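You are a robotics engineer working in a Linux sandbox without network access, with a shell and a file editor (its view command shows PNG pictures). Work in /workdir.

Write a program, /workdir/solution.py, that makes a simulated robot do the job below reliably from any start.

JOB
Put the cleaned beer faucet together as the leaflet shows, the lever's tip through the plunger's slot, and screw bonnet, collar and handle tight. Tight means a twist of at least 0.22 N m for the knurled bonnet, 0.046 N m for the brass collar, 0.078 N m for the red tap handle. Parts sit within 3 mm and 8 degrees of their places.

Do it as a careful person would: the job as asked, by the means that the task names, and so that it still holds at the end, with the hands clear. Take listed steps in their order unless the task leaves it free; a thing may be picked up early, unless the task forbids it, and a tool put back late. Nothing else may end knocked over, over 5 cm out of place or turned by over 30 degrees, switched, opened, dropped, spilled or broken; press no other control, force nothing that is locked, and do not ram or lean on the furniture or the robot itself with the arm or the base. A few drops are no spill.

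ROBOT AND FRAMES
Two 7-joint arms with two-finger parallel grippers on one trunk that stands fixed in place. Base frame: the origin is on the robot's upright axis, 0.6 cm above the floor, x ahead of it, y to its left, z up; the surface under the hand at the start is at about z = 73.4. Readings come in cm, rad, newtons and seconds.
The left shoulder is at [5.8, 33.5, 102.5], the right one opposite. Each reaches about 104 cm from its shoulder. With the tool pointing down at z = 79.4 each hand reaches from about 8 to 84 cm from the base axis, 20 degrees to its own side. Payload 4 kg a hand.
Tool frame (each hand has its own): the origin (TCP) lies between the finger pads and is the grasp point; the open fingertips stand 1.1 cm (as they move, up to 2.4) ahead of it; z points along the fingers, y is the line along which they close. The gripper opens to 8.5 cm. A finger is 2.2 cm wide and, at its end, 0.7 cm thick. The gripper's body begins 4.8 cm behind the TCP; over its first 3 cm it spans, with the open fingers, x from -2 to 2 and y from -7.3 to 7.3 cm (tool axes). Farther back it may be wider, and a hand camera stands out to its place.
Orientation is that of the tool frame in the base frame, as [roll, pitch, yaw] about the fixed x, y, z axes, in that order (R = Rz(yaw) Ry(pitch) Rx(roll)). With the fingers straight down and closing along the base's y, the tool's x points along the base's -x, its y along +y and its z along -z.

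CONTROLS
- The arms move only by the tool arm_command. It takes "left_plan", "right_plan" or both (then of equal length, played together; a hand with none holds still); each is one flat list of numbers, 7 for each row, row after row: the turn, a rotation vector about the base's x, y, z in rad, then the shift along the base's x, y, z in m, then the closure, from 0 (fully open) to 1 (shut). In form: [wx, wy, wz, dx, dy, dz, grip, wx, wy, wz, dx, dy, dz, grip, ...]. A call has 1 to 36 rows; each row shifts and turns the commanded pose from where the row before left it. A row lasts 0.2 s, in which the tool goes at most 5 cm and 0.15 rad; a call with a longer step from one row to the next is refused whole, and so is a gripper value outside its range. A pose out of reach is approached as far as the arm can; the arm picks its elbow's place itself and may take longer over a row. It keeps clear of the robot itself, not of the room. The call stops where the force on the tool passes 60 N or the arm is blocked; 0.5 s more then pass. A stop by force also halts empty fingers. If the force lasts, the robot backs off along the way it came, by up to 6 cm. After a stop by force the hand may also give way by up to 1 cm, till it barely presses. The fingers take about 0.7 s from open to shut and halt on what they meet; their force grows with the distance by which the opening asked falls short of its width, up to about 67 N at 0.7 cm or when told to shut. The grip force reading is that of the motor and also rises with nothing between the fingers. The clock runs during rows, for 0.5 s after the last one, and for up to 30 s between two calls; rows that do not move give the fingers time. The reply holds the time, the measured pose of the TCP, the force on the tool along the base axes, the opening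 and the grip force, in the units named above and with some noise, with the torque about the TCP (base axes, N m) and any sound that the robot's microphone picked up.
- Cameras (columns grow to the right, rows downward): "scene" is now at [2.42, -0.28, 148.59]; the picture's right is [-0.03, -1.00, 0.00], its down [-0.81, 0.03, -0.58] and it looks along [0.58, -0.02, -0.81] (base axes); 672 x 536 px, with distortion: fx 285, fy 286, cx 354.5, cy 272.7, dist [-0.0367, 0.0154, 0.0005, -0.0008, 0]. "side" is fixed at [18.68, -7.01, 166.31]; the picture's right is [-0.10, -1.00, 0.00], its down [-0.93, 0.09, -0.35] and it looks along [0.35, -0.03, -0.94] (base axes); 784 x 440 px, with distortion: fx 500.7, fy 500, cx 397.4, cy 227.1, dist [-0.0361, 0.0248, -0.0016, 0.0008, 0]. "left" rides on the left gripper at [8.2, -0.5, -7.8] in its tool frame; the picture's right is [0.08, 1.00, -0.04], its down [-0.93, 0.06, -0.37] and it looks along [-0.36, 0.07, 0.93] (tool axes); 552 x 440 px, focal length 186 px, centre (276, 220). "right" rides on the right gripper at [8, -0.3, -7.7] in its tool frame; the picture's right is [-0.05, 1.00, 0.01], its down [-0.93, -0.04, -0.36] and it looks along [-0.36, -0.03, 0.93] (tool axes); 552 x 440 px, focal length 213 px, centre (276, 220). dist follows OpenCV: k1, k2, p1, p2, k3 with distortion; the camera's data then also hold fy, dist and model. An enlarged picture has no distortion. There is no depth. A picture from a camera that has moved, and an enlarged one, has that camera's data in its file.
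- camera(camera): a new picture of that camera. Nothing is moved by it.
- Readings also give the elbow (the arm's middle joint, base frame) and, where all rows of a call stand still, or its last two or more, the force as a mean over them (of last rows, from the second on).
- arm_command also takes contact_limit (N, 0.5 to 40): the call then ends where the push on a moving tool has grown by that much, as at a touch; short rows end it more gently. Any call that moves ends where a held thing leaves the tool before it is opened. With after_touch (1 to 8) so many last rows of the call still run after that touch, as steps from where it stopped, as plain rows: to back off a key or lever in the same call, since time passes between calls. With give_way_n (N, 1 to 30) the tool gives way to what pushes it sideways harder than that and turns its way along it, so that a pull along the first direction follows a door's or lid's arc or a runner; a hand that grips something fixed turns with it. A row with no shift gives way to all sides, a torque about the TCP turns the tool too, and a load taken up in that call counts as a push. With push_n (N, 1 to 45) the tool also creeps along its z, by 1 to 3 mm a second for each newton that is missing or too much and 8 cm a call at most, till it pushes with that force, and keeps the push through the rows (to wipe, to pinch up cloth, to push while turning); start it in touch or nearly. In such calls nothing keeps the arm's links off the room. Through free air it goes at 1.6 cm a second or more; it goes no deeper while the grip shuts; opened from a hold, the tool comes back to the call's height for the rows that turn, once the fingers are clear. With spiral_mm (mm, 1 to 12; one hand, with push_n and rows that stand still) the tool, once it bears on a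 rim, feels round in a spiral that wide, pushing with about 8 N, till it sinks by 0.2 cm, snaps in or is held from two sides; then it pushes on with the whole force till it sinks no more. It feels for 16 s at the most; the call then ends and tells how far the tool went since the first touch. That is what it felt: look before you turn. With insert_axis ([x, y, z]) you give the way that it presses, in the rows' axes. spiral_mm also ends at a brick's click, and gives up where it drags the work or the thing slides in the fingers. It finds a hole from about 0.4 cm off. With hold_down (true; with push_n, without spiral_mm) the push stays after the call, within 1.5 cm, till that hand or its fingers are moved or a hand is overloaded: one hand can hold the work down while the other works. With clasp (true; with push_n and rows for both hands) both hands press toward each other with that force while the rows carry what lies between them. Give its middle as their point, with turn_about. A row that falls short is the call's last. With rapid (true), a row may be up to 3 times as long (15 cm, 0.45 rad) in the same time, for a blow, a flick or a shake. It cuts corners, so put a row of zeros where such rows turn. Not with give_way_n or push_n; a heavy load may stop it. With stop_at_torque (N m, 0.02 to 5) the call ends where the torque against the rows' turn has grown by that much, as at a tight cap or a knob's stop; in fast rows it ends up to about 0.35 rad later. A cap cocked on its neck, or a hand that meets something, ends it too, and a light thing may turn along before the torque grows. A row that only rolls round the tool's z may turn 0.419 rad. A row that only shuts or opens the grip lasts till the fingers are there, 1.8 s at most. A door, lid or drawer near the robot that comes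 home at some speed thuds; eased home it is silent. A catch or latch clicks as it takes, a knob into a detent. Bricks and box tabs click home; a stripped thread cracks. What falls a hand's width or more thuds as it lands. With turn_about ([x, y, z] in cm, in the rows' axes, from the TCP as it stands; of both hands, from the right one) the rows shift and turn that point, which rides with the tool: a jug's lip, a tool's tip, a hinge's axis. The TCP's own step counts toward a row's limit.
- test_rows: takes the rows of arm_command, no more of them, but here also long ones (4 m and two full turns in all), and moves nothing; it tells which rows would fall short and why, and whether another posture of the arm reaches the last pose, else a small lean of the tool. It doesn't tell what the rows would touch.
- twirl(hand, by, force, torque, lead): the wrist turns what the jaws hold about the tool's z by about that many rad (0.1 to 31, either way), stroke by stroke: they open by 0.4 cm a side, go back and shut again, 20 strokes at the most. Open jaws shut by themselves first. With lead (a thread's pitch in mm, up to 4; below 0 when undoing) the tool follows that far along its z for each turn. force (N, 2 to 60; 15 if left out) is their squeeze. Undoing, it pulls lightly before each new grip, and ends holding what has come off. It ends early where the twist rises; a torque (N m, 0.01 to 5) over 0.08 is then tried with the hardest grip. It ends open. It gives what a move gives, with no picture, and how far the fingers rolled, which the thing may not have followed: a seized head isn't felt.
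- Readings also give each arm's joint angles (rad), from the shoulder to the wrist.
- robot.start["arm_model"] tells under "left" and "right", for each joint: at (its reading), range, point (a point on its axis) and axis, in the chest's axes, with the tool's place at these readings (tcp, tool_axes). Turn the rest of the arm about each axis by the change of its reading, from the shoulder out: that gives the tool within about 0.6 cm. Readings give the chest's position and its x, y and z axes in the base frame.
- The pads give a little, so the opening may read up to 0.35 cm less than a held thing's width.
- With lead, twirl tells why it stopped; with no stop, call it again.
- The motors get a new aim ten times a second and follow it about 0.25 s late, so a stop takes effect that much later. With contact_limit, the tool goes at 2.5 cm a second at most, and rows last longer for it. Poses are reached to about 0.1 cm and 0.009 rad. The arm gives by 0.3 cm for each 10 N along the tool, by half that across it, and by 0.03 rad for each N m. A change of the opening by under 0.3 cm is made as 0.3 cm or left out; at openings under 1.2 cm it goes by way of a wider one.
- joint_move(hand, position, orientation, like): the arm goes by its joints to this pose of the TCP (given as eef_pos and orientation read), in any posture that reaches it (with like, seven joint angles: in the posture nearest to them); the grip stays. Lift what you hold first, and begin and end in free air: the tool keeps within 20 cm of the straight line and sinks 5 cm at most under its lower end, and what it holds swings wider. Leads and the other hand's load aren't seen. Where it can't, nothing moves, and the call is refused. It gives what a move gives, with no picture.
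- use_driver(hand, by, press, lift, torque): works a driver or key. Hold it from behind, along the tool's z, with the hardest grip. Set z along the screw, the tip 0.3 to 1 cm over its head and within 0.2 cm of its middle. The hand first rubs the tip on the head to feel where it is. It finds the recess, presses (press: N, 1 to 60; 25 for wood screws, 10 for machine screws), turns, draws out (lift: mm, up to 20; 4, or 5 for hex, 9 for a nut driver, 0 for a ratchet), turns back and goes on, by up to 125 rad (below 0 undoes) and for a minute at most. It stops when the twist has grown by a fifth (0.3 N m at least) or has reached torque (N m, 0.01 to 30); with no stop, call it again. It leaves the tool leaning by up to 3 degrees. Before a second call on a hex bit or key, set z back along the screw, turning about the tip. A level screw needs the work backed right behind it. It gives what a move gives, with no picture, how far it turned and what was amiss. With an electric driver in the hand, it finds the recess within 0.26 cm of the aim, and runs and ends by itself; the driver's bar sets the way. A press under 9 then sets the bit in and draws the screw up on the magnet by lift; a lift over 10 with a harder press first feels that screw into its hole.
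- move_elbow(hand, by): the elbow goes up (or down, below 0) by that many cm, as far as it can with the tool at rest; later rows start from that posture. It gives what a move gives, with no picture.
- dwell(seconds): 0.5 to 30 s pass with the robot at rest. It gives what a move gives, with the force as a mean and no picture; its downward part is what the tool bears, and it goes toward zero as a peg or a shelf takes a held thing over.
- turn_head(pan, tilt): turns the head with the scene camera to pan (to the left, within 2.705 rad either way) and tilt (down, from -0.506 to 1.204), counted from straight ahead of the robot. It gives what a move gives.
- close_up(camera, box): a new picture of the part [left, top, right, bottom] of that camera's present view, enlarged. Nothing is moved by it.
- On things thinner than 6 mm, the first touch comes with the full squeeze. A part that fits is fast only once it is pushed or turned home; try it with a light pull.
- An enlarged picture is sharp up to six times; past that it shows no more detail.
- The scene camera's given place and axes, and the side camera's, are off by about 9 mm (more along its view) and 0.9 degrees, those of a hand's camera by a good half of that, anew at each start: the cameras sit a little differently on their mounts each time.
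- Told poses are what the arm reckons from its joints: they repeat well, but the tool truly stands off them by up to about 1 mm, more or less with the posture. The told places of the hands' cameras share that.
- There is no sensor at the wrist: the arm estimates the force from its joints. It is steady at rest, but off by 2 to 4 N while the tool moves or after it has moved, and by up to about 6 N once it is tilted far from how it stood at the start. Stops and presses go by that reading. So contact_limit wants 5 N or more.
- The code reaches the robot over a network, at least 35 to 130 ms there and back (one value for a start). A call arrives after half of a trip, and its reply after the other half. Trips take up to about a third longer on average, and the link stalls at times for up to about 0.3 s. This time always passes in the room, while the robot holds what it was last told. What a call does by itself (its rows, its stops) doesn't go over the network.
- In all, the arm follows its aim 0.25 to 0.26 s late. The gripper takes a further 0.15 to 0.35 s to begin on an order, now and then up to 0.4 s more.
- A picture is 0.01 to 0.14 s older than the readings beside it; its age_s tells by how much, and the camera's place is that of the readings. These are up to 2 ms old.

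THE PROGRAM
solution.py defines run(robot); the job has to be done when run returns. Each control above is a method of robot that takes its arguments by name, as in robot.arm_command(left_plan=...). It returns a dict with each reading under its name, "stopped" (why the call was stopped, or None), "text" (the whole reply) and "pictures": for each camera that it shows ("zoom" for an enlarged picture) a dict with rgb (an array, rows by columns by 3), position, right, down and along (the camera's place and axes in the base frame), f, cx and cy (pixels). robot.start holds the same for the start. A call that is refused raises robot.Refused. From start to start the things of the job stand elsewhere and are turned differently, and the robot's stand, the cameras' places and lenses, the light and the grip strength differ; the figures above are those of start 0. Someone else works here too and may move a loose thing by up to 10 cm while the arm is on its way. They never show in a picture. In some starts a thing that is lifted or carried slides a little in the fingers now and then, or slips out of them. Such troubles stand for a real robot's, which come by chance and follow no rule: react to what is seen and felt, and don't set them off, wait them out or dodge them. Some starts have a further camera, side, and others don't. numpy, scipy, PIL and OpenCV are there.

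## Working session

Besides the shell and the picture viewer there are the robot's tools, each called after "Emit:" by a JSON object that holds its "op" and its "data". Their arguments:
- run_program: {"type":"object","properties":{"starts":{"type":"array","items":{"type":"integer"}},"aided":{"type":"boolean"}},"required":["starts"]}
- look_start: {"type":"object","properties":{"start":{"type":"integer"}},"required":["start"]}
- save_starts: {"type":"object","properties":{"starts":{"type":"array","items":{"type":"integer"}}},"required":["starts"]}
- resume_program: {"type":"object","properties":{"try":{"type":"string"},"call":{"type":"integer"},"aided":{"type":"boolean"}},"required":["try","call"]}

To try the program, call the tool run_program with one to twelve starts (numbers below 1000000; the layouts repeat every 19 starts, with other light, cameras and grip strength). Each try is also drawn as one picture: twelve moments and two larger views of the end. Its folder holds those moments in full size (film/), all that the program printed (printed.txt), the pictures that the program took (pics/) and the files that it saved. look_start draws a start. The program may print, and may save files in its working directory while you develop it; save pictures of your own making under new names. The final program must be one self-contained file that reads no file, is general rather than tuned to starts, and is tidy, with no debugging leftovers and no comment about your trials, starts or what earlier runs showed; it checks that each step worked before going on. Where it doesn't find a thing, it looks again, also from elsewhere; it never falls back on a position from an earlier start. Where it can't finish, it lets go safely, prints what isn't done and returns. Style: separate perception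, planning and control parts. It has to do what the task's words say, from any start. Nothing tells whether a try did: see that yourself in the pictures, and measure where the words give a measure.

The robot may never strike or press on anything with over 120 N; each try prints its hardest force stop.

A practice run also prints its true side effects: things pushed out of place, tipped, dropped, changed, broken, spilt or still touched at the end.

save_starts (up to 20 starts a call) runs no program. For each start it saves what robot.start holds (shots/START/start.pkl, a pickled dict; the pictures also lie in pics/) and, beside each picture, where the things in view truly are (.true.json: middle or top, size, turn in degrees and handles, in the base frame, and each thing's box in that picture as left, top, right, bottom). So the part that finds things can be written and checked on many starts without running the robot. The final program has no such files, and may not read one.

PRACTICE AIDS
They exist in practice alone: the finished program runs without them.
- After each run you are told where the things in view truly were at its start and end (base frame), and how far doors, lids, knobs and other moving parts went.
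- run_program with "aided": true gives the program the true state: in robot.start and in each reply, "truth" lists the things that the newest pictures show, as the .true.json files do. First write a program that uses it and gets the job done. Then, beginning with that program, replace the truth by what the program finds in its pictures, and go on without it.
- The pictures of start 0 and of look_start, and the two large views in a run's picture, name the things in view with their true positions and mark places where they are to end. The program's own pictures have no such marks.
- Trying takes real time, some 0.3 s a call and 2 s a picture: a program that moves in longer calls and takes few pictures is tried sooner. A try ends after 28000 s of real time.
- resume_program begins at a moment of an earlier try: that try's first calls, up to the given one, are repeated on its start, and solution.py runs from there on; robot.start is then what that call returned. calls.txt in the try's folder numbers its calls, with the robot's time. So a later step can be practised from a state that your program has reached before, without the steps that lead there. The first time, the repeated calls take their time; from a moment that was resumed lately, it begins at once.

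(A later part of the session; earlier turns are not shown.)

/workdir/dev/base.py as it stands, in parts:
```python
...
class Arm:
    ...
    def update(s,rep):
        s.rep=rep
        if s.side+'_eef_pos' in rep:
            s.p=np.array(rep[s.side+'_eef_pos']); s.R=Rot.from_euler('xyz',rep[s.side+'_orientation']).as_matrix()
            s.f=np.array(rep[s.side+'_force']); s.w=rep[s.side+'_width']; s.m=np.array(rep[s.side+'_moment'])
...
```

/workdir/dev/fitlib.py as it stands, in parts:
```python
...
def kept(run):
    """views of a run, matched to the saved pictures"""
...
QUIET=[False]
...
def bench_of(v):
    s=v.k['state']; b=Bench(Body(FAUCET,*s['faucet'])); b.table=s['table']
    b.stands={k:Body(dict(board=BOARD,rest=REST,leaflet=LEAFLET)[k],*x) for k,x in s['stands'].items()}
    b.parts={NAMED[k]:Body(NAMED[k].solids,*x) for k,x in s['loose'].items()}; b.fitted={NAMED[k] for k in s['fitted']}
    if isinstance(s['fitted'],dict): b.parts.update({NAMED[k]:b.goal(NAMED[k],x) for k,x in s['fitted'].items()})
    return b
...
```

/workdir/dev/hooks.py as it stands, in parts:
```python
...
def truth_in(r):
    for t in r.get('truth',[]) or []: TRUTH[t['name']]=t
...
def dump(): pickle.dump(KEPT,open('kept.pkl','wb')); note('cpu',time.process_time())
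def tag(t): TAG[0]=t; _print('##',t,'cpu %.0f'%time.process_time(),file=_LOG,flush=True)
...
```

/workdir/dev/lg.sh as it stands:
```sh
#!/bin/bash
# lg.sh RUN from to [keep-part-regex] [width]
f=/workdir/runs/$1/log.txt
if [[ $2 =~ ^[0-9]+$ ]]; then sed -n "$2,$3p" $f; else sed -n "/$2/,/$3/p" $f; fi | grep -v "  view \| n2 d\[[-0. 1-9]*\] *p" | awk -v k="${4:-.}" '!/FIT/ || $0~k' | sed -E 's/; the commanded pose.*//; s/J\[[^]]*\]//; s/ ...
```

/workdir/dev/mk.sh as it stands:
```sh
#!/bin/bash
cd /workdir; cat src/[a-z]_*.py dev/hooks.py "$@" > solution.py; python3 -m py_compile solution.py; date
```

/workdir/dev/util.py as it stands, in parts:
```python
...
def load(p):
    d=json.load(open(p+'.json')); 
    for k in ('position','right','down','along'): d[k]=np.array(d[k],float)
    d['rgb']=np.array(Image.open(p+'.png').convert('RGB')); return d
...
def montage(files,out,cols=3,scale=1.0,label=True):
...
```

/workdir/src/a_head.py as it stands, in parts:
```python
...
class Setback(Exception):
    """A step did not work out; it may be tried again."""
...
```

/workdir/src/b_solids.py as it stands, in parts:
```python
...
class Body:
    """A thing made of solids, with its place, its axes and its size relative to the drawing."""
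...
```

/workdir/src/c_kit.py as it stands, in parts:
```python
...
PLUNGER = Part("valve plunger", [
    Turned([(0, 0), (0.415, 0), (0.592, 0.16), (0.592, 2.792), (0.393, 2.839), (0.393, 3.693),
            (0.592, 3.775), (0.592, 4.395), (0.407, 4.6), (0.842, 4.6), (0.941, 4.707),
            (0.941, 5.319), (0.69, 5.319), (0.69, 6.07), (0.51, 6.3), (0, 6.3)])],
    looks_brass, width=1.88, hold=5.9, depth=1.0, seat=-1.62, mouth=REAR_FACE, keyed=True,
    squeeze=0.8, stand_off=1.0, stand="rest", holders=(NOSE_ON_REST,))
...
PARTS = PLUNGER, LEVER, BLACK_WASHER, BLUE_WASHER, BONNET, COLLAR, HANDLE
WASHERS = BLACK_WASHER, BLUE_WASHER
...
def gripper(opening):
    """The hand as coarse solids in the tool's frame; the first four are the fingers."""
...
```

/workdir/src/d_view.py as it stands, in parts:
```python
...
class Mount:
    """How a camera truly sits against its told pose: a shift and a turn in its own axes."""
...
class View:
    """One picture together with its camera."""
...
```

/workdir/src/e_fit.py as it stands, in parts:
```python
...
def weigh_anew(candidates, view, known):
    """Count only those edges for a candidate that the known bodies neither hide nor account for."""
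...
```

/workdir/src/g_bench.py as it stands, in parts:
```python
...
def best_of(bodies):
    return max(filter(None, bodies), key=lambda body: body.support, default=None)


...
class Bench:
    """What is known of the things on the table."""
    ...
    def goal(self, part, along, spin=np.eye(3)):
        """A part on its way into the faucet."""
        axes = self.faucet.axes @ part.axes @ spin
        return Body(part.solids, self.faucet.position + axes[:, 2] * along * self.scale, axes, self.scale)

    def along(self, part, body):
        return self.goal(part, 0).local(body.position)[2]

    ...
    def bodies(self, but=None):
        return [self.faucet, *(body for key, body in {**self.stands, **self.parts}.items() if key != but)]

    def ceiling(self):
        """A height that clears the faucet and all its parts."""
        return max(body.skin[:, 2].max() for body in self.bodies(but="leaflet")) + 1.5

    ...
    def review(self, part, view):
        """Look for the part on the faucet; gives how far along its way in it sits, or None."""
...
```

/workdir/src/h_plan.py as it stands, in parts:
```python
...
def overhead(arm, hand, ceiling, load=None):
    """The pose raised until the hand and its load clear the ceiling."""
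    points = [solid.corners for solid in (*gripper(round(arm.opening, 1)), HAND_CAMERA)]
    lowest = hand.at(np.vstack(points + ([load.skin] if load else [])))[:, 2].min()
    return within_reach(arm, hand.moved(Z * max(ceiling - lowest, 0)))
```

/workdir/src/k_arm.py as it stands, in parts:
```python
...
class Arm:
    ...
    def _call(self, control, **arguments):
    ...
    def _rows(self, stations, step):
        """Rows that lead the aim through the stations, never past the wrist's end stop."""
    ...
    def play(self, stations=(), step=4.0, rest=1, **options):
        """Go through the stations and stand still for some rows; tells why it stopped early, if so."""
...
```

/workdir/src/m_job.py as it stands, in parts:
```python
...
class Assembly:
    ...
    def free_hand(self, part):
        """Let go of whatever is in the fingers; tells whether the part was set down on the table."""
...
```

```bash
cd /workdir && cat > dev/e17.py <<'EOF'
# Recovery test (practice only): each part is once let go somewhere along its carry.
import random
_run=run; _travel=Assembly.travel; _fit=Assembly.fit; DROPPED=set(); NOW=[None]; SUM=[]
def print(*a):
    _print(*a,file=_LOG,flush=True); s=' '.join(map(str,a))
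    if s.startswith('Setback'):
        s=s.split(': ',1)[1]
        for k,v in (('left the tool','LOST'),('force on the tool','CONTACT'),('where it was','moved'),('test release','T')):
            if k in s: s=v
        SUM[-1]+=' /'+s[:34]
    else: SUM.append(s)
def travel(self, arm, hand):
    part=NOW[0]
    if self.held and part not in DROPPED and part in WHICH:
        DROPPED.add(part); rng=random.Random(int(self.bench.table*1000)+len(DROPPED)); tag('drop '+part.name)
        c=self.bench.ceiling(); rows=arm._rows([overhead(arm, arm.pose, c, self.held), overhead(arm, hand, c, self.held)],4.0)[:32]
        k=rng.randrange(1,max(len(rows)-2,2)); g=1-arm.opening/8.5
        plan=[float(v) for i,row in enumerate((rows+[np.zeros(6)]*4)[:k+4]) for v in (*row, g if i<k else g-0.22)]
        arm._call(arm.robot.arm_command,**{arm.side+'_plan':plan}); arm.aim=arm.pose; arm.play(rest=5)
        raise Setback('test release')
    _travel(self,arm,hand)
def fit_(self,part):
    NOW[0]=part; SUM.append(part.name.split()[0 if part in WASHERS else -1]+':')
    try: _fit(self,part)
    except Setback:
        SUM[-1]+=' FAILED'
        if part not in (PLUNGER,*WASHERS): raise
        self.free_hand(part)
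Assembly.travel=travel; Assembly.fit=fit_; WHICH=PARTS
def run(robot):
    try: truth_in(robot.start); _run(robot)
    except Exception: print(traceback.format_exc()[-700:])
    finally: dump(); _print('\n'.join(SUM))
EOF
dev/mk.sh dev/e17.py
```

```text
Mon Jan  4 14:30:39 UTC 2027
```

Emit:
{"op": "run_program", "data": {"starts": [107,108,109,110], "aided": true}}

```text
start 107: the program ran to its end; ended at 2179 s after 699 calls; force stops 0; side effects: faucet bonnet on the floor; picture: runs/027_start107/film.png
truly, at the start (base frame, cm): valve plunger middle [57.9, -26.4, 76.1], turned -80.0 degrees; ball lever middle [64.3, 6.8, 77.7], turned -111.0 degrees; black ball washer middle [59.3, 8.9, 75.7], turned 72.0 degrees; blue friction washer middle [61.1, 13.7, 75.6], turned -100.0 degrees; knurled bonnet middle [62.2, 19.6, 75.6], turned -162.0 degrees; brass collar middle [67.4, 11.8, 75.0], turned 108.0 degrees; red tap handle middle [66.1, 15.1, 78.4], turned 143.0 degrees; plunger rest middle [57.7, -25.5, 74.9], turned -80.0 degrees; drying board middle [63.7, 12.7, 75.0], turned -111.0 degrees; white spacer middle [44.0, -47.1, 75.5], turned -85.0 degrees; scrap tray middle [64.7, -48.8, 75.1], turned -45.0 degrees; white spacer middle [50.9, -58.3, 75.5], turned -120.0 degrees
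truly, at the end (base frame, cm): valve plunger middle [65.3, -7.3, 81.1], turned -99.0 degrees; ball lever middle [65.6, -5.9, 83.7], turned 77.0 degrees; black ball washer middle [65.6, -5.8, 83.7], turned 138.0 degrees; blue friction washer middle [65.6, -5.9, 84.1], turned -61.0 degrees; knurled bonnet middle [43.1, 121.5, 0.8], turned 159.0 degrees; brass collar middle [67.4, 11.8, 75.0], turned 107.0 degrees; red tap handle middle [66.1, 15.1, 78.4], turned 143.0 degrees; rubber bumper middle [43.8, -66.2, 74.7], turned -99.0 degrees; white spacer middle [50.9, -58.3, 75.5], turned -120.0 degrees; white spacer middle [44.0, -47.1, 75.5], turned -85.0 degrees; rubber bumper middle [51.7, -67.5, 74.7], turned -99.0 degrees; black rod grip middle [61.6, -69.0, 77.4], turned -99.0 degrees; scrap tray middle [64.7, -48.8, 75.1], turned -45.0 degrees; red player middle [38.7, -92.0, 74.8], turned -99.0 degrees; red player middle [46.6, -93.3, 74.8], turned -99.0 degrees
plunger: /T /LOST
lever: /T /there is no way to take the ball l
black: /T
blue: /T
bonnet: /T /it doesn't keep still. /it doesn't keep still. /it doesn't keep still. /it doesn't keep still. /it doesn't keep still. /it doesn't keep still. /it doesn't keep still. /it doesn't keep still. /there is no way to take the knurle FAILED
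Stopped: the knurled bonnet didn't go on in 10 tries. Not done: knurled bonnet, brass collar, red tap handle.

start 108: the program ran to its end; ended at 1950 s after 610 calls; force stops 0; side effects: faucet plunger on the floor; picture: runs/027_start108/film.png
truly, at the start (base frame, cm): valve plunger middle [59.0, -24.1, 76.1], turned -54.0 degrees; ball lever middle [42.1, 13.1, 77.9], turned -122.0 degrees; black ball washer middle [37.1, 16.3, 75.7], turned -123.0 degrees; blue friction washer middle [40.0, 21.1, 75.6], turned 84.0 degrees; knurled bonnet middle [44.1, 24.6, 75.6], turned -36.0 degrees; brass collar middle [43.1, 15.9, 74.9], turned 163.0 degrees; red tap handle middle [48.1, 22.9, 78.6], turned 113.0 degrees; drying board middle [42.6, 19.5, 75.0], turned -122.0 degrees; plunger rest middle [58.4, -23.3, 74.8], turned -54.0 degrees
truly, at the end (base frame, cm): valve plunger middle [67.2, -91.7, 0.4], turned 8.0 degrees; ball lever middle [54.7, 14.6, 74.3], turned 168.0 degrees; black ball washer middle [37.1, 16.3, 75.7], turned -123.0 degrees; blue friction washer middle [40.0, 21.1, 75.6], turned 84.0 degrees; knurled bonnet middle [44.1, 24.6, 75.6], turned -36.0 degrees; brass collar middle [43.1, 15.9, 74.9], turned 163.0 degrees; red tap handle middle [48.1, 22.9, 78.6], turned 113.0 degrees; white spacer middle [48.5, -55.1, 75.5], turned -46.0 degrees; white spacer middle [47.8, -63.7, 75.5], turned -125.0 degrees; rubber bumper middle [53.8, -68.4, 74.4], turned -82.0 degrees; rubber bumper middle [61.7, -67.2, 74.4], turned -82.0 degrees; scrap tray middle [63.2, -51.6, 74.9], turned -72.0 degrees; black rod grip middle [71.6, -65.7, 77.1], turned -82.0 degrees
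plunger: /T /the jaws closed to 5.8 cm, not to  /LOST /there is no way to take the valve  /there is no way to take the valve  /there is no way to take the valve  /there is no way to take the valve  /moved /there is no way to take the valve  /there is no way to take the valve  FAILED
lever: /T /the left hand fell short of its go /it can't be put on as it is held. /LOST /moved /there is no way to take the ball l /moved /moved /there is no way to take the ball l /there is no way to take the ball l FAILED
Stopped: the ball lever didn't go on in 10 tries. Not done: ball lever, black ball washer, blue friction washer, knurled bonnet, brass collar, red tap handle.

start 109: the program ran to its end; ended at 1567 s after 545 calls; force stops 0; side effects: none; picture: runs/027_start109/film.png
truly, at the start (base frame, cm): valve plunger middle [53.5, -37.8, 76.2], turned -108.0 degrees; ball lever middle [48.1, -3.2, 77.9], turned -129.0 degrees; black ball washer middle [44.6, -0.7, 75.8], turned -130.0 degrees; blue friction washer middle [48.6, 3.4, 75.7], turned 50.0 degrees; knurled bonnet middle [51.5, 6.3, 75.7], turned 76.0 degrees; brass collar middle [54.4, 1.4, 75.1], turned -40.0 degrees; red tap handle middle [57.6, 5.2, 78.7], turned 111.0 degrees; plunger rest middle [53.8, -36.9, 74.9], turned -108.0 degrees; drying board middle [50.6, 1.4, 75.1], turned -133.0 degrees
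truly, at the end (base frame, cm): valve plunger middle [56.8, -24.8, 81.7], turned -104.0 degrees; ball lever middle [57.2, -23.3, 84.6], turned 69.0 degrees; black ball washer middle [57.2, -23.2, 84.5], turned -108.0 degrees; blue friction washer middle [57.2, -23.3, 85.0], turned 18.0 degrees; knurled bonnet middle [57.2, -23.3, 84.4], turned 77.0 degrees; brass collar middle [57.2, -23.3, 86.4], turned 120.0 degrees; red tap handle middle [57.2, -23.3, 91.1], turned 167.0 degrees; white spacer middle [36.8, -68.6, 75.7], turned -151.0 degrees; scrap tray middle [45.0, -70.9, 75.1], turned -119.0 degrees; white spacer middle [27.2, -75.2, 75.7], turned -128.0 degrees; plunger rest middle [54.0, -36.9, 74.9], turned -108.0 degrees; rubber bumper middle [30.3, -81.5, 74.6], turned -104.0 degrees; rubber bumper middle [38.1, -83.5, 74.6], turned -104.0 degrees; black rod grip middle [47.8, -85.9, 77.3], turned -104.0 degrees
plunger: /T /LOST /it can't be put on as it is held.
lever: /T /moved /it has to be taken anew from above
black: /T
blue: /T
bonnet: /T
collar: /T
handle: /T
The faucet is together; bonnet, collar and handle are tight.

start 110: the program ran to its end; ended at 426 s after 144 calls; force stops 0; side effects: faucet plunger is still touched; picture: runs/027_start110/film.png
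truly, at the start (base frame, cm): valve plunger middle [56.1, -39.7, 77.1], turned -98.0 degrees; ball lever middle [57.2, -1.1, 78.9], turned -89.0 degrees; black ball washer middle [51.6, -1.2, 76.7], turned -95.0 degrees; blue friction washer middle [51.6, 4.1, 76.6], turned -93.0 degrees; knurled bonnet middle [52.4, 9.6, 76.6], turned 31.0 degrees; brass collar middle [57.3, 3.0, 76.0], turned -42.0 degrees; red tap handle middle [58.2, 9.8, 79.5], turned 72.0 degrees; plunger rest middle [56.2, -38.8, 75.8], turned -98.0 degrees; drying board middle [54.3, 4.3, 76.0], turned -89.0 degrees; white spacer middle [51.9, -57.0, 76.4], turned -125.0 degrees
truly, at the end (base frame, cm): valve plunger middle [66.8, -59.0, 79.7], turned -5.0 degrees; ball lever middle [57.2, -1.1, 78.9], turned -89.0 degrees; black ball washer middle [51.6, -1.2, 76.7], turned -95.0 degrees; blue friction washer middle [51.6, 4.1, 76.6], turned -93.0 degrees; knurled bonnet middle [52.4, 9.6, 76.6], turned 31.0 degrees; brass collar middle [57.3, 3.0, 76.0], turned -42.0 degrees; red tap handle middle [58.2, 9.8, 79.5], turned 72.0 degrees; scrap tray middle [72.4, -65.9, 76.0], turned -142.0 degrees; white spacer middle [51.9, -57.0, 76.4], turned -125.0 degrees; black rod grip middle [69.3, -77.7, 78.4], turned -92.0 degrees; rubber bumper middle [59.3, -77.3, 75.6], turned -92.0 degrees; plunger rest middle [55.3, -39.2, 75.8], turned -98.0 degrees; rubber bumper middle [51.3, -77.0, 75.6], turned -92.0 degrees; white spacer middle [46.4, -72.8, 76.4], turned -68.0 degrees
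solution.py:414: RuntimeWarning: invalid value encountered in sqrt
  return 2.4 - 5.715 + np.sqrt(5.715 ** 2 - ((opening - 1.182) / 2) ** 2)
plunger: /T /CONTACT /CONTACT /it can't be put on as it is held.
hickness(held) + SPARE) / 4
            ~~~~~~~~~~~~~~~~~~~~~^^^^^^^^^^^^^^^^^^^^^^^^^^^^^^^^^^^^^^^^^^^^^^^^^^^^^^^
  File "solution.py", line 1121, in crowding
    solids = gripper(round(opening, 1))
  File "solution.py", line 436, in gripper
    links = [Hull([(x, side * y, z) for y, z in section for x in (-half, half)])
             ~~~~^^^^^^^^^^^^^^^^^^^^^^^^^^^^^^^^^^^^^^^^^^^^^^^^^^^^^^^^^^^^^^^
  File "solution.py", line 145, in __init__
    hull = ConvexHull(self.corners)
  File "scipy/spatial/_qhull.pyx", line 2492, in scipy.spatial._qhull.ConvexHull.__init__
  File "scipy/spatial/_qhull.pyx", line 284, in scipy.spatial._qhull._Qhull.__init__
ValueError: Points cannot contain NaN
```

```bash
cd /workdir && cat > dev/lost.sh <<'EOF'
#!/bin/bash
for r in "$@"; do f=runs/$r/log.txt; for n in $(grep -n "^  \[.*left the tool" $f | cut -d: -f1); do 
 if sed -n "$((n-1))p" $f | grep -q "## drop"; then continue; fi
 echo "== $r line $n"; p=$(head -$n $f | grep -n " plan " | tail -1 | cut -d: -f1); dev/lg.sh $r $p $n XXX 150 | grep -v "^ roll" | (head -1; tail -${T:-5}); done; done
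EOF
chmod +x dev/lost.sh; sed -i 's/| (head -1; tail -${T:-5})/> tmp\/l.txt; head -1 tmp\/l.txt; tail -n +2 tmp\/l.txt | grep -v "^##" | tail -${T:-4}/' dev/lost.sh; dev/lost.sh 021_start33 026_start104 027_start107 027_start108 027_start109
```

```text
== 021_start33 line 79
 plan plunger seats 0.24 right [0. 0. 0. -1.89]
 [86.4] r n3 d[0. 0. 0.] p[52.64 -40.6 77.61] lean[0.00 0.00] yaw-1.88 f[1.6 -0.6 0.4] w1.96 g54.8 
 TRUE plunger ([53.6, -37.8, 76.3], -108.0, 1, [75.2, 77.3])
 [89.0] r n10 d[0. 0. 4.2] cl20 p[52.6 -40.59 81.84] lean[0.00 0.00] yaw-1.88 f[2.2 -1.8 -2.] w1.96 g54.1 
 [90.3] r n6 d[-1.85 8.22 6.25] p[51.7 -36.45 88.16] lean[0.00 0.00] yaw-1.85 f[0. -0.9 1.2] w1.12 g0.1 stopped in row 4 (right hand): the held thing 
== 021_start33 line 146
 plan plunger seats 1.79 right [0.62 0.24 0. -5.79]
 [136.5] r n9 d[0.37 0.05 8.37] p[56.2 -47.83 88.97] lean[0.62 0.23] yaw-5.79 f[1.3 -0.2 0.3] w3.0 g0.0 
 [140.8] r n3 d[0.01 -0.02 -7.91] cl12 p[56.19 -47.82 80.98] lean[0.62 0.24] yaw-5.79 f[0.7 0.9 0.9] w3.0 g0.0 
 [143.9] r n11 d[-0.01 0.02 -4.2] cl10 p[56.21 -47.77 76.9] lean[0.62 0.24] yaw-5.79 f[0.1 -0.2 -0.1] w3.0 g0.1 
 [149.7] r n3 d[0. 0. 0.] p[56.33 -47.83 76.94] lean[0.62 0.24] yaw-5.78 f[1.2 -0.8 0.7] w0.84 g0.8 stopped in row 3 (right hand): the held thing left
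== 026_start104 line 127
 plan lever seats 0.29 left [0. 0. 0. 1.22] proper_holds 0.94
 [113.8] l n3 d[0. 0. 0.] p[57.29 14.88 81.9] lean[0.00 0.00] yaw1.23 f[-1.1 1.4 -0.5] w0.92 g38.5 
 TRUE lever ([57.2, 15.0, 78.9], -124.0, 0, [75.5, 82.3])
 [116.4] l n10 d[0. 0. 4.2] cl20 p[57.26 14.9 86.11] lean[0.00 0.00] yaw1.23 f[-0.9 1.5 -3.3] w0.92 g38.8 
 [118.7] l n8 d[0.87 -19.37 7.76] p[58.1 -4.5 93.85] lean[-0.00 0.01] yaw1.69 f[-0.4 -0.1 -1.8] w0.44 g0.1 heard: thud | stopped in row 8 (left hand):
== 026_start104 line 232
 plan lever seats 4.51 right [0.67 0.38 0. -1.05] proper_holds 0.94
 TRUE lever ([57.1, -13.2, 75.2], -137.0, 94, [74.0, 76.4])
 [198.2] r n10 d[0. 0. 4.2] cl20 p[58.8 -16.43 80.66] lean[0.66 0.40] yaw-1.02 f[1.4 0.7 -3.5] w0.95 g66.4 
 [199.4] r n3 d[0.07 0.19 0.53] cl20 p[58.89 -16.17 81.22] lean[0.66 0.39] yaw-1.03 f[0.8 1.1 -1.7] w0.95 g66.9 
 [200.6] r n16 d[-1.22 11.65 12.99] p[58.85 -15.43 89.41] lean[0.58 0.33] yaw-1.03 f[0.6 2.2 -1.3] w0.32 g0.7 stopped in row 3 (right hand): the held 
== 027_start107 line 165
 plan plunger seats 1.98 right [-0.07 0.00 0. -1.64] proper_holds 1.79
 [172.0] r n11 d[0.04 -0.05 -4.2] cl10 p[60.03 -20.79 76.25] lean[-0.07 0.00] yaw-1.64 f[0.2 0. 0.9] w2.86 g0.0 
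 [176.7] r n3 d[0. 0. 0.] p[60.1 -20.77 76.27] lean[-0.07 0.00] yaw-1.64 f[0.2 0.4 0.8] w1.8 g25.1 
 TRUE plunger ([60.4, -18.3, 74.5], -94.0, 19, [73.2, 75.9])
 [179.0] r n10 d[0. 0. 4.2] cl20 p[60.1 -20.72 80.48] lean[-0.07 0.00] yaw-1.64 f[-1. -0.5 0.9] w1.05 g0.0 stopped in row 10 (right hand): the held th
== 027_start108 line 147
 plan plunger room_on_rest 5.01 right [0.20 0.23 0. -3.85] makeshift_holds 6.63
Setback with the plunger: the jaws closed to 5.8 cm, not to 6.6.
 [171.8] r n3 d[0. 0. 0.] p[60.7 -21.88 77.87] lean[0.23 0.15] yaw-3.86 f[-2.5 -3.7 25.4] w3.43 g33.6 
 [173.6] r n6 d[0.52 -0.34 6.04] p[60.49 -22.04 81.97] lean[0.23 0.14] yaw-3.86 f[2. -0.7 -0.3] w2.84 g4.0 
 [178.3] r n15 d[-20.49 -35.96 11.77] p[40.01 -57.94 99.86] lean[0.00 -0.00] yaw-2.20 f[2.7 0.8 0.5] w2.73 g0.1 heard: thud, thud | stopped in row 15 
== 027_start108 line 1193
 plan lever lying_room 0.76 left [0.05 -0.14 0. 0.34] makeshift_holds 1.46
 [1571.0] l n3 d[-0.09 -0.23 -7.72] cl12 p[49.47 -3.07 80.44] lean[0.05 -0.14] yaw0.39 f[2.3 0.5 -0.2] w2.49 g0.0 
 [1574.7] l n11 d[0.05 0.03 -4.53] cl10 p[49.49 -3.04 76.14] lean[0.09 -0.23] yaw0.39 f[0.7 2.2 3.6] w2.53 g1.0 
Setback with the lever: the left hand fell short of its goal.
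 [1579.0] l n3 d[0. 0. 0.] p[49.55 -3.14 76.16] lean[0.09 -0.22] yaw0.39 f[-3.8 4.7 16.8] w1.87 g0.0 stopped in row 1 (left hand): the held thing left
== 027_start108 line 1375
 plan lever lying_room 1.36 left [0.12 -0.29 0. 0.39] makeshift_holds 1.46
 TRUE lever ([51.0, -2.5, 74.5], 142.0, 83, [73.2, 75.8])
 [1792.5] l n10 d[0. 0. 4.2] cl20 p[49.74 -3.04 80.55] lean[0.12 -0.29] yaw0.40 f[2.3 0.1 -1.2] w1.47 g32.1 
Setback with the lever: it can't be put on as it is held.
 [1794.4] l n15 d[-2.18 -16.01 7.72] p[48.76 -10.05 88.2] lean[0.10 -0.15] yaw0.98 f[0.1 0.5 -0.5] w0.88 g0.0 heard: thud | stopped in row 8 (left han
== 027_start109 line 136
 plan plunger seats 0.69 right [0.06 -0.03 0. -5.21] proper_holds 1.95
 TRUE plunger ([48.2, -47.5, 74.6], 62.0, 176, [73.3, 75.8])
 [166.2] r n10 d[0. 0. 4.2] cl20 p[49.5 -45.09 80.57] lean[0.06 -0.03] yaw-5.20 f[-0.4 0. 0.1] w1.96 g31.6 
 [172.4] r n28 d[1.3 12.63 7.59] p[50.83 -32.43 88.21] lean[0.00 0.00] yaw-1.82 f[-1.1 -0.3 -0.2] w1.96 g31.7 
 [174.1] r n3 d[3.87 -0.99 -4.78] p[54.7 -33.43 83.52] lean[0.00 0.00] yaw-1.82 f[-0.9 -0.3 0.2] w0.88 g0.1 stopped in row 3 (right hand): the held th
```

```bash
cd /workdir && cat > dev/w.py <<'EOF'
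# w.py scale RUN:line ... : the last view before each log line
exec(open('/workdir/dev/fitlib.py').read())
k=float(sys.argv[1]); ims=[]; C={}
for a in sys.argv[2:]:
    r,n=a.split(':'); L=open(f'/workdir/runs/{r}/log.txt').read().split('\n')[:int(n)]
    i=int([l for l in L if l.startswith('    view ')][-1].split()[1])
    if r not in C: C[r]=kept(r)
    ims.append(C[r][i].rgb[:, :][:440*2]); print(a,i)
ims=[cv2.resize(m,(552,440),interpolation=cv2.INTER_AREA) for m in ims]
montage(ims,'/workdir/tmp/a.png',cols=3,scale=k)
EOF
sed -n 56,72p dev/fitlib.py; grep -n "Setback\|## [dpr]" runs/027_start110/log.txt | cut -c1-90; python3 dev/w.py 0.55 027_start107:165 027_start108:147 027_start108:1193 027_start110:$(grep -n Setback runs/027_start110/log.txt | sed -n 2p | cut -d: -f1) 027_start110:$(grep -n Setback runs/027_start110/log.txt | sed -n 4p | cut -d: -f1) 027_start109:136
```

```text
def kept(run):
    """views of a run, matched to the saved pictures"""
    import json
    from PIL import Image
    d=glob.glob(f'/workdir/runs/{run}')[0]; K=pickle.load(open(d+'/kept.pkl','rb'))
    files=sorted(glob.glob(d+'/pics/*.png'),key=lambda f:int(f.split('/')[-1].split('_')[0]))
    meta=[json.load(open(f[:-4]+'.json')) for f in files]; out=[]; used=set()
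    for i,k in enumerate(K):
        for j,(f,m) in enumerate(zip(files,meta)):
            if j not in used and m['f']==k['pic']['f'] and m['cx']==k['pic']['cx'] and m['cy']==k['pic']['cy'] and np.allclose(m['position'],k['pic']['position']) and m.get('age_s')==k['pic'].get('age_s'):
                used.add(j); mt=Mount(); mt.error=k['e']; v=View(dict(k['pic'],rgb=np.array(Image.open(f).convert('RGB'))),mt)
                v.k=k; v.tag=k['tag']; v.side=k['side']; v.width=k['w']; v.file=f; v.number=i; v.truth=k['truth']; out.append(v)
                if k['side']!='scene': v.hand=Body(gripper(round(k['w'],1)),*(k.get('hand') or (k['p'],k['R'])))
                break
    return out
QUIET=[False]
def note(*a):
61:## pick valve plunger cpu 42
78:## drop valve plunger cpu 43
81:Setback with the valve plunger: test release.
82:## recover valve plunger cpu 43
124:## pick valve plunger cpu 85
136:Setback with the valve plunger: stopped in row 8 (right hand): the force on the tool c
137:## recover valve plunger cpu 86
275:## pick valve plunger cpu 222
287:Setback with the valve plunger: stopped in row 10 (right hand): the force on the tool 
288:## recover valve plunger cpu 223
336:## pick valve plunger cpu 275
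355:Setback with the valve plunger: it can't be put on as it is held.
356:## recover valve plunger cpu 277bash:  6547 Killed                     python3 dev/w.py 0.55 027_start107:165 027_start108:147 027_start108:1193 027_start110:$(grep -n Setback runs/027_start110/log.txt | sed -n 2p | cut -d: -f1) 027_start110:$(grep -n Setback runs/027_start110/log.txt | sed -n 4p | cut -d: -f1) 027_start109:136
```

View /workdir/tmp/a.png

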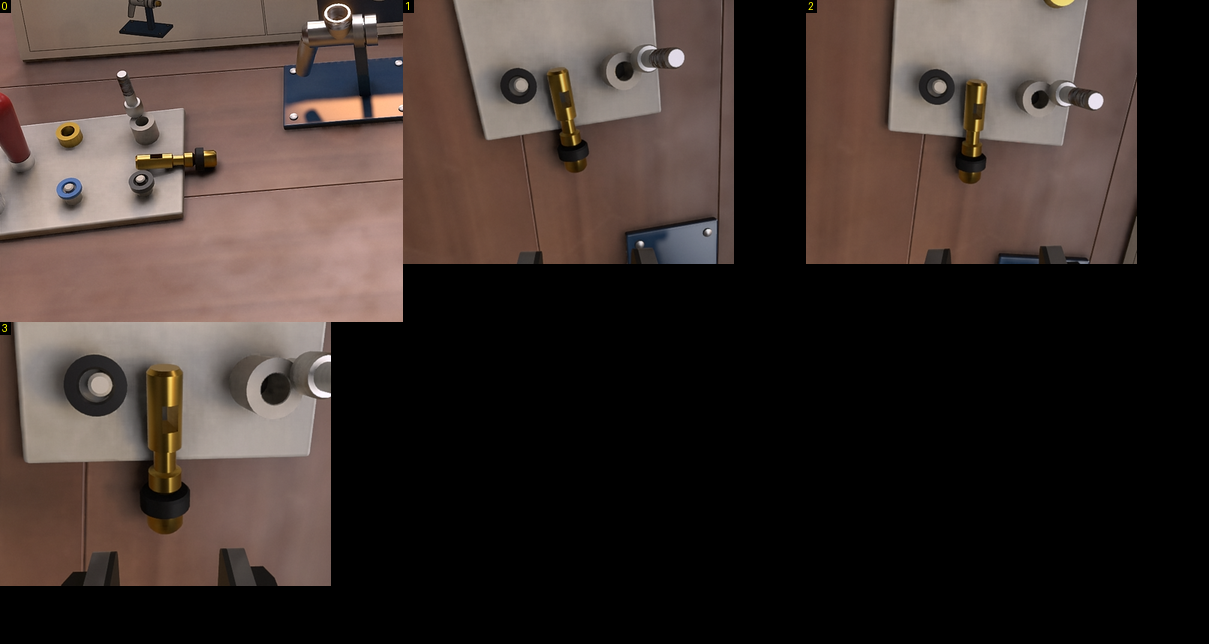

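```bash
cd /workdir && python3 - <<'EOF'
s=open('dev/fitlib.py').read()
a=s.index('def kept(run)'); b=s.index('QUIET=[False]')
s=s[:a]+'''class LazyView(View):
    def __init__(self): pass
    def __getattr__(self,name):
        if name.startswith('__') or 'rgb' in self.__dict__: raise AttributeError(name)
        from PIL import Image
        k=self.k; mt=Mount(); mt.error=k['e']; View.__init__(self,dict(k['pic'],rgb=np.array(Image.open(self.file).convert('RGB'))),mt)
        if k['side']!='scene': self.hand=Body(gripper(round(k['w'],1)),*(k.get('hand') or (k['p'],k['R'])))
        return getattr(self,name)
    def __copy__(self):
        self.rgb; v=LazyView(); v.__dict__.update(self.__dict__); return v
def kept(run):
    """views of a run, matched to the saved pictures"""
    import json
    d=glob.glob(f'/workdir/runs/{run}')[0]; K=pickle.load(open(d+'/kept.pkl','rb'))
    files=sorted(glob.glob(d+'/pics/*.png'),key=lambda f:int(f.split('/')[-1].split('_')[0]))
    meta=[json.load(open(f[:-4]+'.json')) for f in files]; out=[]; used=set()
    for i,k in enumerate(K):
        v=LazyView(); v.k=k; v.tag=k['tag']; v.side=k['side']; v.width=k['w']; v.number=i; v.truth=k['truth']; out.append(v)
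        for j,(f,m) in enumerate(zip(files,meta)):
            if j not in used and m['f']==k['pic']['f'] and m['cx']==k['pic']['cx'] and m['cy']==k['pic']['cy'] and np.allclose(m['position'],k['pic']['position']) and m.get('age_s')==k['pic'].get('age_s'):
                used.add(j); v.file=f; break
    return out
'''+s[b:]
open('dev/fitlib.py','w').write(s)
EOF
rm tmp/a.png; python3 dev/w.py 0.55 027_start107:165 027_start108:147 027_start108:1193 027_start110:136 027_start110:355 027_start109:136
```

```text
027_start107:165 33
027_start108:147 29
027_start108:1193 295
027_start110:136 30
027_start110:355 82
027_start109:136 29
```

View /workdir/tmp/a.png

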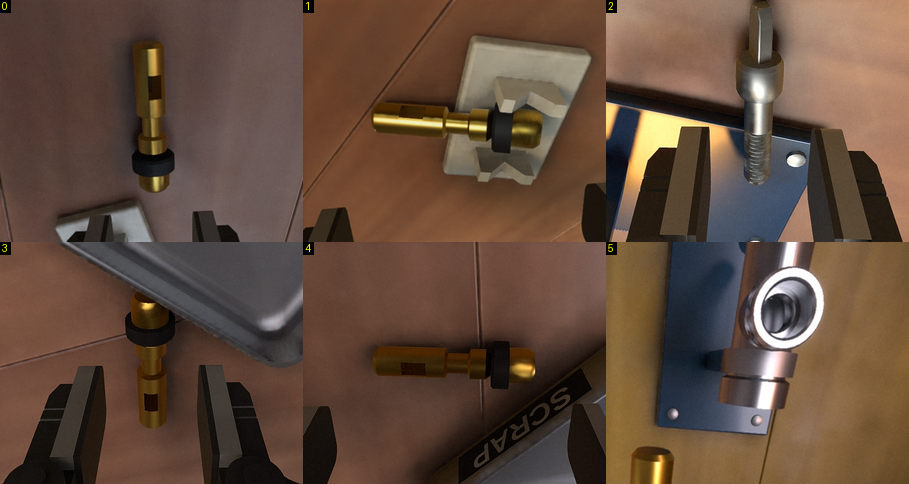

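```bash
cd /workdir && dev/lg.sh 027_start107 140 165 plunger 170 | tail -12 | head -9; echo; grep "^    FIT faucet" runs/027_start107/log.txt | head -1 | cut -c1-120; echo; grep -n "Setback\|TRUE ball\|plan ball" runs/027_start108/log.txt | sed -n '/ball lever/p' | cut -c1-140 | head -30;  grep -n "Setback\|TRUE ball\|plan ball" -B1 runs/027_start107/log.txt | sed -n '/ball lever/p' | sed 's/ x \[[^]]*\]//' | cut -c1-150 | sed -n 4,12p
```

```text
 plan plunger seats 1.98 right [-0.07 0.00 0. -1.64] proper_holds 1.79
 [165.2] r n4 d[0.02 -0.07 6.64] p[59.98 -20.81 87.11] lean[-0.07 0.00] yaw-1.64 f[-0.7 0.3 1.8] w2.86 g0.0 
 FIT plunger [60.48 -15.12 74.30] z [-0.07 -0.99 0.07] sup0.71 0.71 0.7 ERR[-0.04 0.08 -0.07]
 FIT plunger [60.47 -15.12 74.27] z [-0.07 -0.99 0.10] sup0.62 0.62 0.7 ERR[-0.05 0.09 -0.02]
 [169.0] r n3 d[-0.01 0.05 -6.64] cl12 p[59.98 -20.75 80.43] lean[-0.07 0.00] yaw-1.64 f[-0.3 -0.4 1.5] w2.86 g0.0 
 FIT plunger [60.52 -15.17 74.30] z [-0.07 -0.99 0.07] sup0.70 0.7 0.7 ERR[-0. 0.03 -0.07]
 FIT plunger [60.52 -15.16 74.31] z [-0.07 -0.99 0.07] sup0.62 0.62 0.69 ERR[-0. 0.04 -0.05]
 roll -2.0 0.95
 [172.0] r n11 d[0.04 -0.05 -4.2] cl10 p[60.03 -20.79 76.25] lean[-0.07 0.00] yaw-1.64 f[0.2 0. 0.9] w2.86 g0.0 

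    FIT faucet [65.537 -5.789 81.186] x [-0.16 -0.99  0.  ] z [0. 0. 1.] s0.955 sup0.69 

1130:    plan ball lever seats 0.124547112489091 left [0.    0.    0.    1.015] proper_holds 0.9197849749503714
1148:    TRUE ball lever ([42.1, 13.1, 77.9], -122.0, 0, [74.6, 81.3])
1154:Setback with the ball lever: test release.
1167:    TRUE ball lever ([51.0, -2.4, 74.5], 129.0, 83, [73.1, 75.8])
1169:    plan ball lever seats 0.804578238118362 right [-0.346 -0.004  0.    -1.427] proper_holds 0.9197849749503714
1176:    plan ball lever lying_room 0.7619837731237258 left [ 0.054 -0.148  0.     0.349] makeshift_holds 1.4636790422794452
1191:Setback with the ball lever: the left hand fell short of its goal.
1203:    TRUE ball lever ([51.0, -2.5, 74.5], 143.0, 83, [73.2, 75.8])
1210:    TRUE ball lever ([51.0, -2.5, 74.5], 143.0, 83, [73.2, 75.8])
1347:    TRUE ball lever ([51.0, -2.5, 74.5], 143.0, 83, [73.2, 75.8])
1349:    plan ball lever seats 0.7211752825711063 right [-0.121 -0.273  0.    -0.522] proper_holds 0.9197849749503714
1356:    plan ball lever lying_room 1.369778942171762 left [ 0.121 -0.29   0.     0.395] makeshift_holds 1.4645792757534029
1370:    TRUE ball lever ([51.0, -2.5, 74.5], 142.0, 83, [73.2, 75.8])
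1373:Setback with the ball lever: it can't be put on as it is held.
1376:Setback with the ball lever: stopped in row 8 (left hand): the held thing left the tool; the commanded pose is now the measured one.
1389:    TRUE ball lever ([54.7, 14.6, 74.3], 168.0, 94, [73.0, 75.6])
1396:    TRUE ball lever ([54.7, 14.6, 74.3], 168.0, 94, [73.0, 75.6])
1398:    plan ball lever seats 1.1207085549227007 left [-0.226 -0.219  0.     2.34 ] proper_holds 0.9197849749503714
1407:    plan ball lever seats 5.144281874690256 right [ 0.    0.    0.   -2.95] makeshift_holds 5.683271905258927
1416:Setback with the ball lever: the ball lever isn't where it was.
1426:    TRUE ball lever ([54.7, 14.6, 74.3], 168.0, 94, [73.0, 75.6])
1433:    TRUE ball lever ([54.7, 14.6, 74.3], 168.0, 94, [73.0, 75.6])
1435:    plan ball lever seats 1.535759507591023 right [-0.043 -0.042  0.    -0.801] proper_holds 0.9197849749503714
1440:Setback with the ball lever: there is no way to take the ball lever.
1450:    TRUE ball lever ([54.7, 14.6, 74.3], 168.0, 94, [73.0, 75.6])
1457:    TRUE ball lever ([54.7, 14.6, 74.3], 168.0, 94, [73.0, 75.6])
1459:    plan ball lever seats 1.5404342350505547 left [-0.233 -0.224  0.     2.338] proper_holds 0.9197849749503714
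1468:Setback with the ball lever: the ball lever isn't where it was.
1480:    TRUE ball lever ([54.7, 14.6, 74.3], 168.0, 94, [73.0, 75.6])
1482:    plan ball lever seats 0.8752252352752619 left [-0.22 -0.06  0.    1.64] proper_holds 0.9197849749503714
274:Setback with the ball lever: test release.
283-    along ball lever -0.4256254280929086
284:    TRUE ball lever ([48.8, -6.5, 74.4], 88.0, 94, [73.4, 75.4])
285-## pick ball lever cpu 131
286:    plan ball lever seats 0.993930223555011 right [-0.072  0.029  0.    -1.474] proper_holds 0.8400399561363275
296-    FIT ball lever [65.604 -6.267 80.702] z [-0.014  0.374  0.927] s0.955 sup0.31 0.31 1.0 [0.76 0.8  0.86]  ERR[16.76  1.37  9.13]
297:Setback with the ball lever: there is no way to take the ball lever.
306-    along ball lever None
307:    TRUE ball lever ([48.8, -6.5, 74.4], 88.0, 94, [73.4, 75.4])
```

```bash
cd /workdir && dev/lg.sh 027_start108 1380 1416 lever 150 | grep -v "^ \[" ; dev/lg.sh 027_start108 1186 1191 lever 250; sed -n 1186,1190p runs/027_start108/log.txt | grep -o "J\[.*\]"; python3 dev/w.py 0.55 027_start108:1390 027_start108:1402 027_start108:1416
```

```text
 FIT lever [56.58 -4.96 81.41] z [-0.06 0.34 0.93] sup0.35 0.35 1.0 ERR[1.66 -18.39 10.23]
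 FIT lever [56.41 -4.95 82.00] z [-0.00 0.34 0.93] sup0.30 0.3 1.0 ERR[1.71 -18.41 10.84]
 along lever None
 TRUE lever ([54.7, 14.6, 74.3], 168.0, 94, [73.0, 75.6])
 FIT lever [57.35 -5.05 81.76] z [-0.32 0.33 0.88] sup0.38 0.38 1.0 ERR[1.56 -18.52 10.4]
 FIT lever [56.86 -4.96 81.36] z [-0.20 0.34 0.91] sup0.33 0.33 1.0 ERR[1.47 -18.42 10.12]
 along lever 0.06
 TRUE lever ([54.7, 14.6, 74.3], 168.0, 94, [73.0, 75.6])
## pick lever cpu 1278
 plan lever seats 1.12 left [-0.22 -0.21 0. 2.34] proper_holds 0.91
 FIT lever [56.53 -6.93 79.06] z [-0.15 0.77 0.61] sup0.42 0.42 0.91 ERR[1.33 -18.95 6.81]
 FIT lever [57.19 -5.04 81.76] z [-0.32 0.34 0.88] sup0.30 0.3 0.73 ERR[1.41 -18.51 10.4]
 FIT lever [50.88 -3.14 73.59] z [0. 0. 1.] sup0.06 0.06 1.0 ERR[-3.81 -17.74 2.63]
 FIT lever [46.29 -4.99 74.55] z [0.56 0.82 -0.07] sup0.01 0.03 0.1 ERR[-6.51 -16.86 -0.01]
 plan lever seats 5.14 right [0. 0. 0. -2.95] makeshift_holds 5.68
 FIT lever [57.07 -6.76 79.06] z [-0.08 0.78 0.61] sup0.33 0.33 0.7 ERR[2.11 -18.75 6.81]
 FIT lever [57.07 -6.75 79.07] z [-0.07 0.78 0.61] sup0.28 0.28 0.68 ERR[2.11 -18.73 6.82]
 FIT lever [48.89 2.05 73.80] z [-0.49 0.12 0.85] sup0.01 0.07 0.08 ERR[-7.46 -12.13 2.37]
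 FIT lever [48.09 1.15 73.59] z [0. 0. 1.] sup0.01 0.02 0.24 ERR[-6.6 -13.45 2.63]
Setback with the lever: the ball lever isn't where it was.
 FIT lever [47.69 -3.83 74.46] z [0.91 0.38 0.10] sup0.56 0.56 0.88 ERR[-0.26 -0.14 0.31]
 [1574.7] l n11 d[0.05 0.03 -4.53] cl10 p[49.49 -3.04 76.14] lean[0.09 -0.23] yaw0.39 f[0.7 2.2 3.6] w2.53 g1.0 
Setback with the lever: the left hand fell short of its goal.
J[ 0.8  0.9 -0.1  1.5  0.5  0.7  1.6]
027_start108:1390 338
027_start108:1402 340
027_start108:1416 341
```

View /workdir/tmp/a.png

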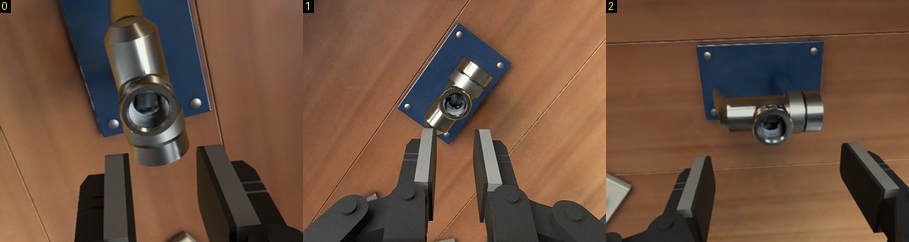

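```bash
cd /workdir && cat > dev/t10.py <<'EOF'
# review: support for the part that is there, and for the next one, which isn't
exec(open('/workdir/dev/fitlib.py').read())
QUIET[0]=True; S=[]
_l=Bench._likeliest
def lk(self,part,c,view):
    c2=[copy.copy(b) for b in c]; _l(self,part,c,view); weigh_anew(c2,view,self.bodies(but=part)); _l(self,part,c2,view)
    a,b=best_of(c),best_of(c2); S[:]=a.support,b.support,self.along(part,b)-self.along(part,a); return None
Bench._likeliest=lk
import collections; T=collections.defaultdict(list)
for r in sys.argv[1:]:
    V=kept(r)
    for i,part in enumerate(PARTS):
        vs=[v for v in V if v.tag=='insert '+part.name][-1:]+[v for v in V if v.tag=='tighten '+part.name][-1:]
        for v in vs:
            b=bench_of(v); b.review(part,v); T[part.name,'there'].append(list(S))
        if vs and i<6:
            b=bench_of(v); nxt=PARTS[i+1]; b.parts[part]=b.goal(part,part.tight or part.seat); b.fitted.add(part); b.parts[nxt]=b.goal(nxt,nxt.seat); b.review(nxt,v); T[nxt.name,'absent'].append(list(S))
for k in sorted(T):
    a=np.array(T[k]); print(k,'old %.2f..%.2f new %.2f..%.2f'%(a[:,0].min(),a[:,0].max(),a[:,1].min(),a[:,1].max()),'d %.2f'%abs(a[:,2]).max() if k[1]=='there' else '')
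EOF
OMP_NUM_THREADS=1 python3 dev/t10.py 026_start10{1,2,4,5,6} 021_start{16,22,33} 027_start109
```

```text
Traceback (most recent call last):
  File "/workdir/dev/t10.py", line 15, in <module>
    b=bench_of(v); b.review(part,v); T[part.name,'there'].append(list(S))
                   ~~~~~~~~^^^^^^^^
  File "/workdir/src/g_bench.py", line 248, in review
    last, screens = self.parts[part], self.bodies(but=part)
                    ~~~~~~~~~~^^^^^^
KeyError: Part(name='brass collar', solids=[<__main__.Turned object at 0x7f49dd2ed7f0>], looks=<function looks_brass at 0x7f49dcee4400>, width=1.88, hold=0.6, depth=0.42, seat=4.48, mouth=5.87, leeway=0.35, tight=3.87, torque=0.18, keyed=False, squeeze=0.5, stand_off=2.2, stand='board', holders=())
```

```bash
cd /workdir && sed -i "s/vs=\[v for v in V if v.tag=='insert '+part.name\]/vs=[v for v in V if v.tag=='insert '+part.name and not v.k['state']['held']]/" dev/t10.py && OMP_NUM_THREADS=1 python3 dev/t10.py 026_start10{1,2,4,5,6} 021_start{16,22,33} 027_start109
```

```text
('ball lever', 'absent') old 0.13..0.59 new 0.02..0.41 
('ball lever', 'there') old 0.62..0.84 new 0.57..0.89 d 0.09
('black ball washer', 'absent') old 0.02..0.31 new 0.00..0.13 
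('black ball washer', 'there') old 0.69..0.90 new 0.10..0.33 d 1.10
('blue friction washer', 'absent') old 0.00..0.44 new 0.00..0.09 
('blue friction washer', 'there') old 0.76..0.91 new 0.01..0.31 d 1.00
('brass collar', 'absent') old 0.00..0.19 new 0.00..0.13 
('brass collar', 'there') old 0.63..0.93 new 0.51..0.96 d 0.07
('knurled bonnet', 'absent') old 0.12..0.24 new 0.03..0.10 
('knurled bonnet', 'there') old 0.63..0.85 new 0.57..0.83 d 0.04
('red tap handle', 'absent') old 0.00..0.01 new 0.00..0.00 
('red tap handle', 'there') old 0.72..0.91 new 0.54..0.90 d 0.09
('valve plunger', 'there') old 0.48..0.68 new 0.17..0.25 d 0.04
```

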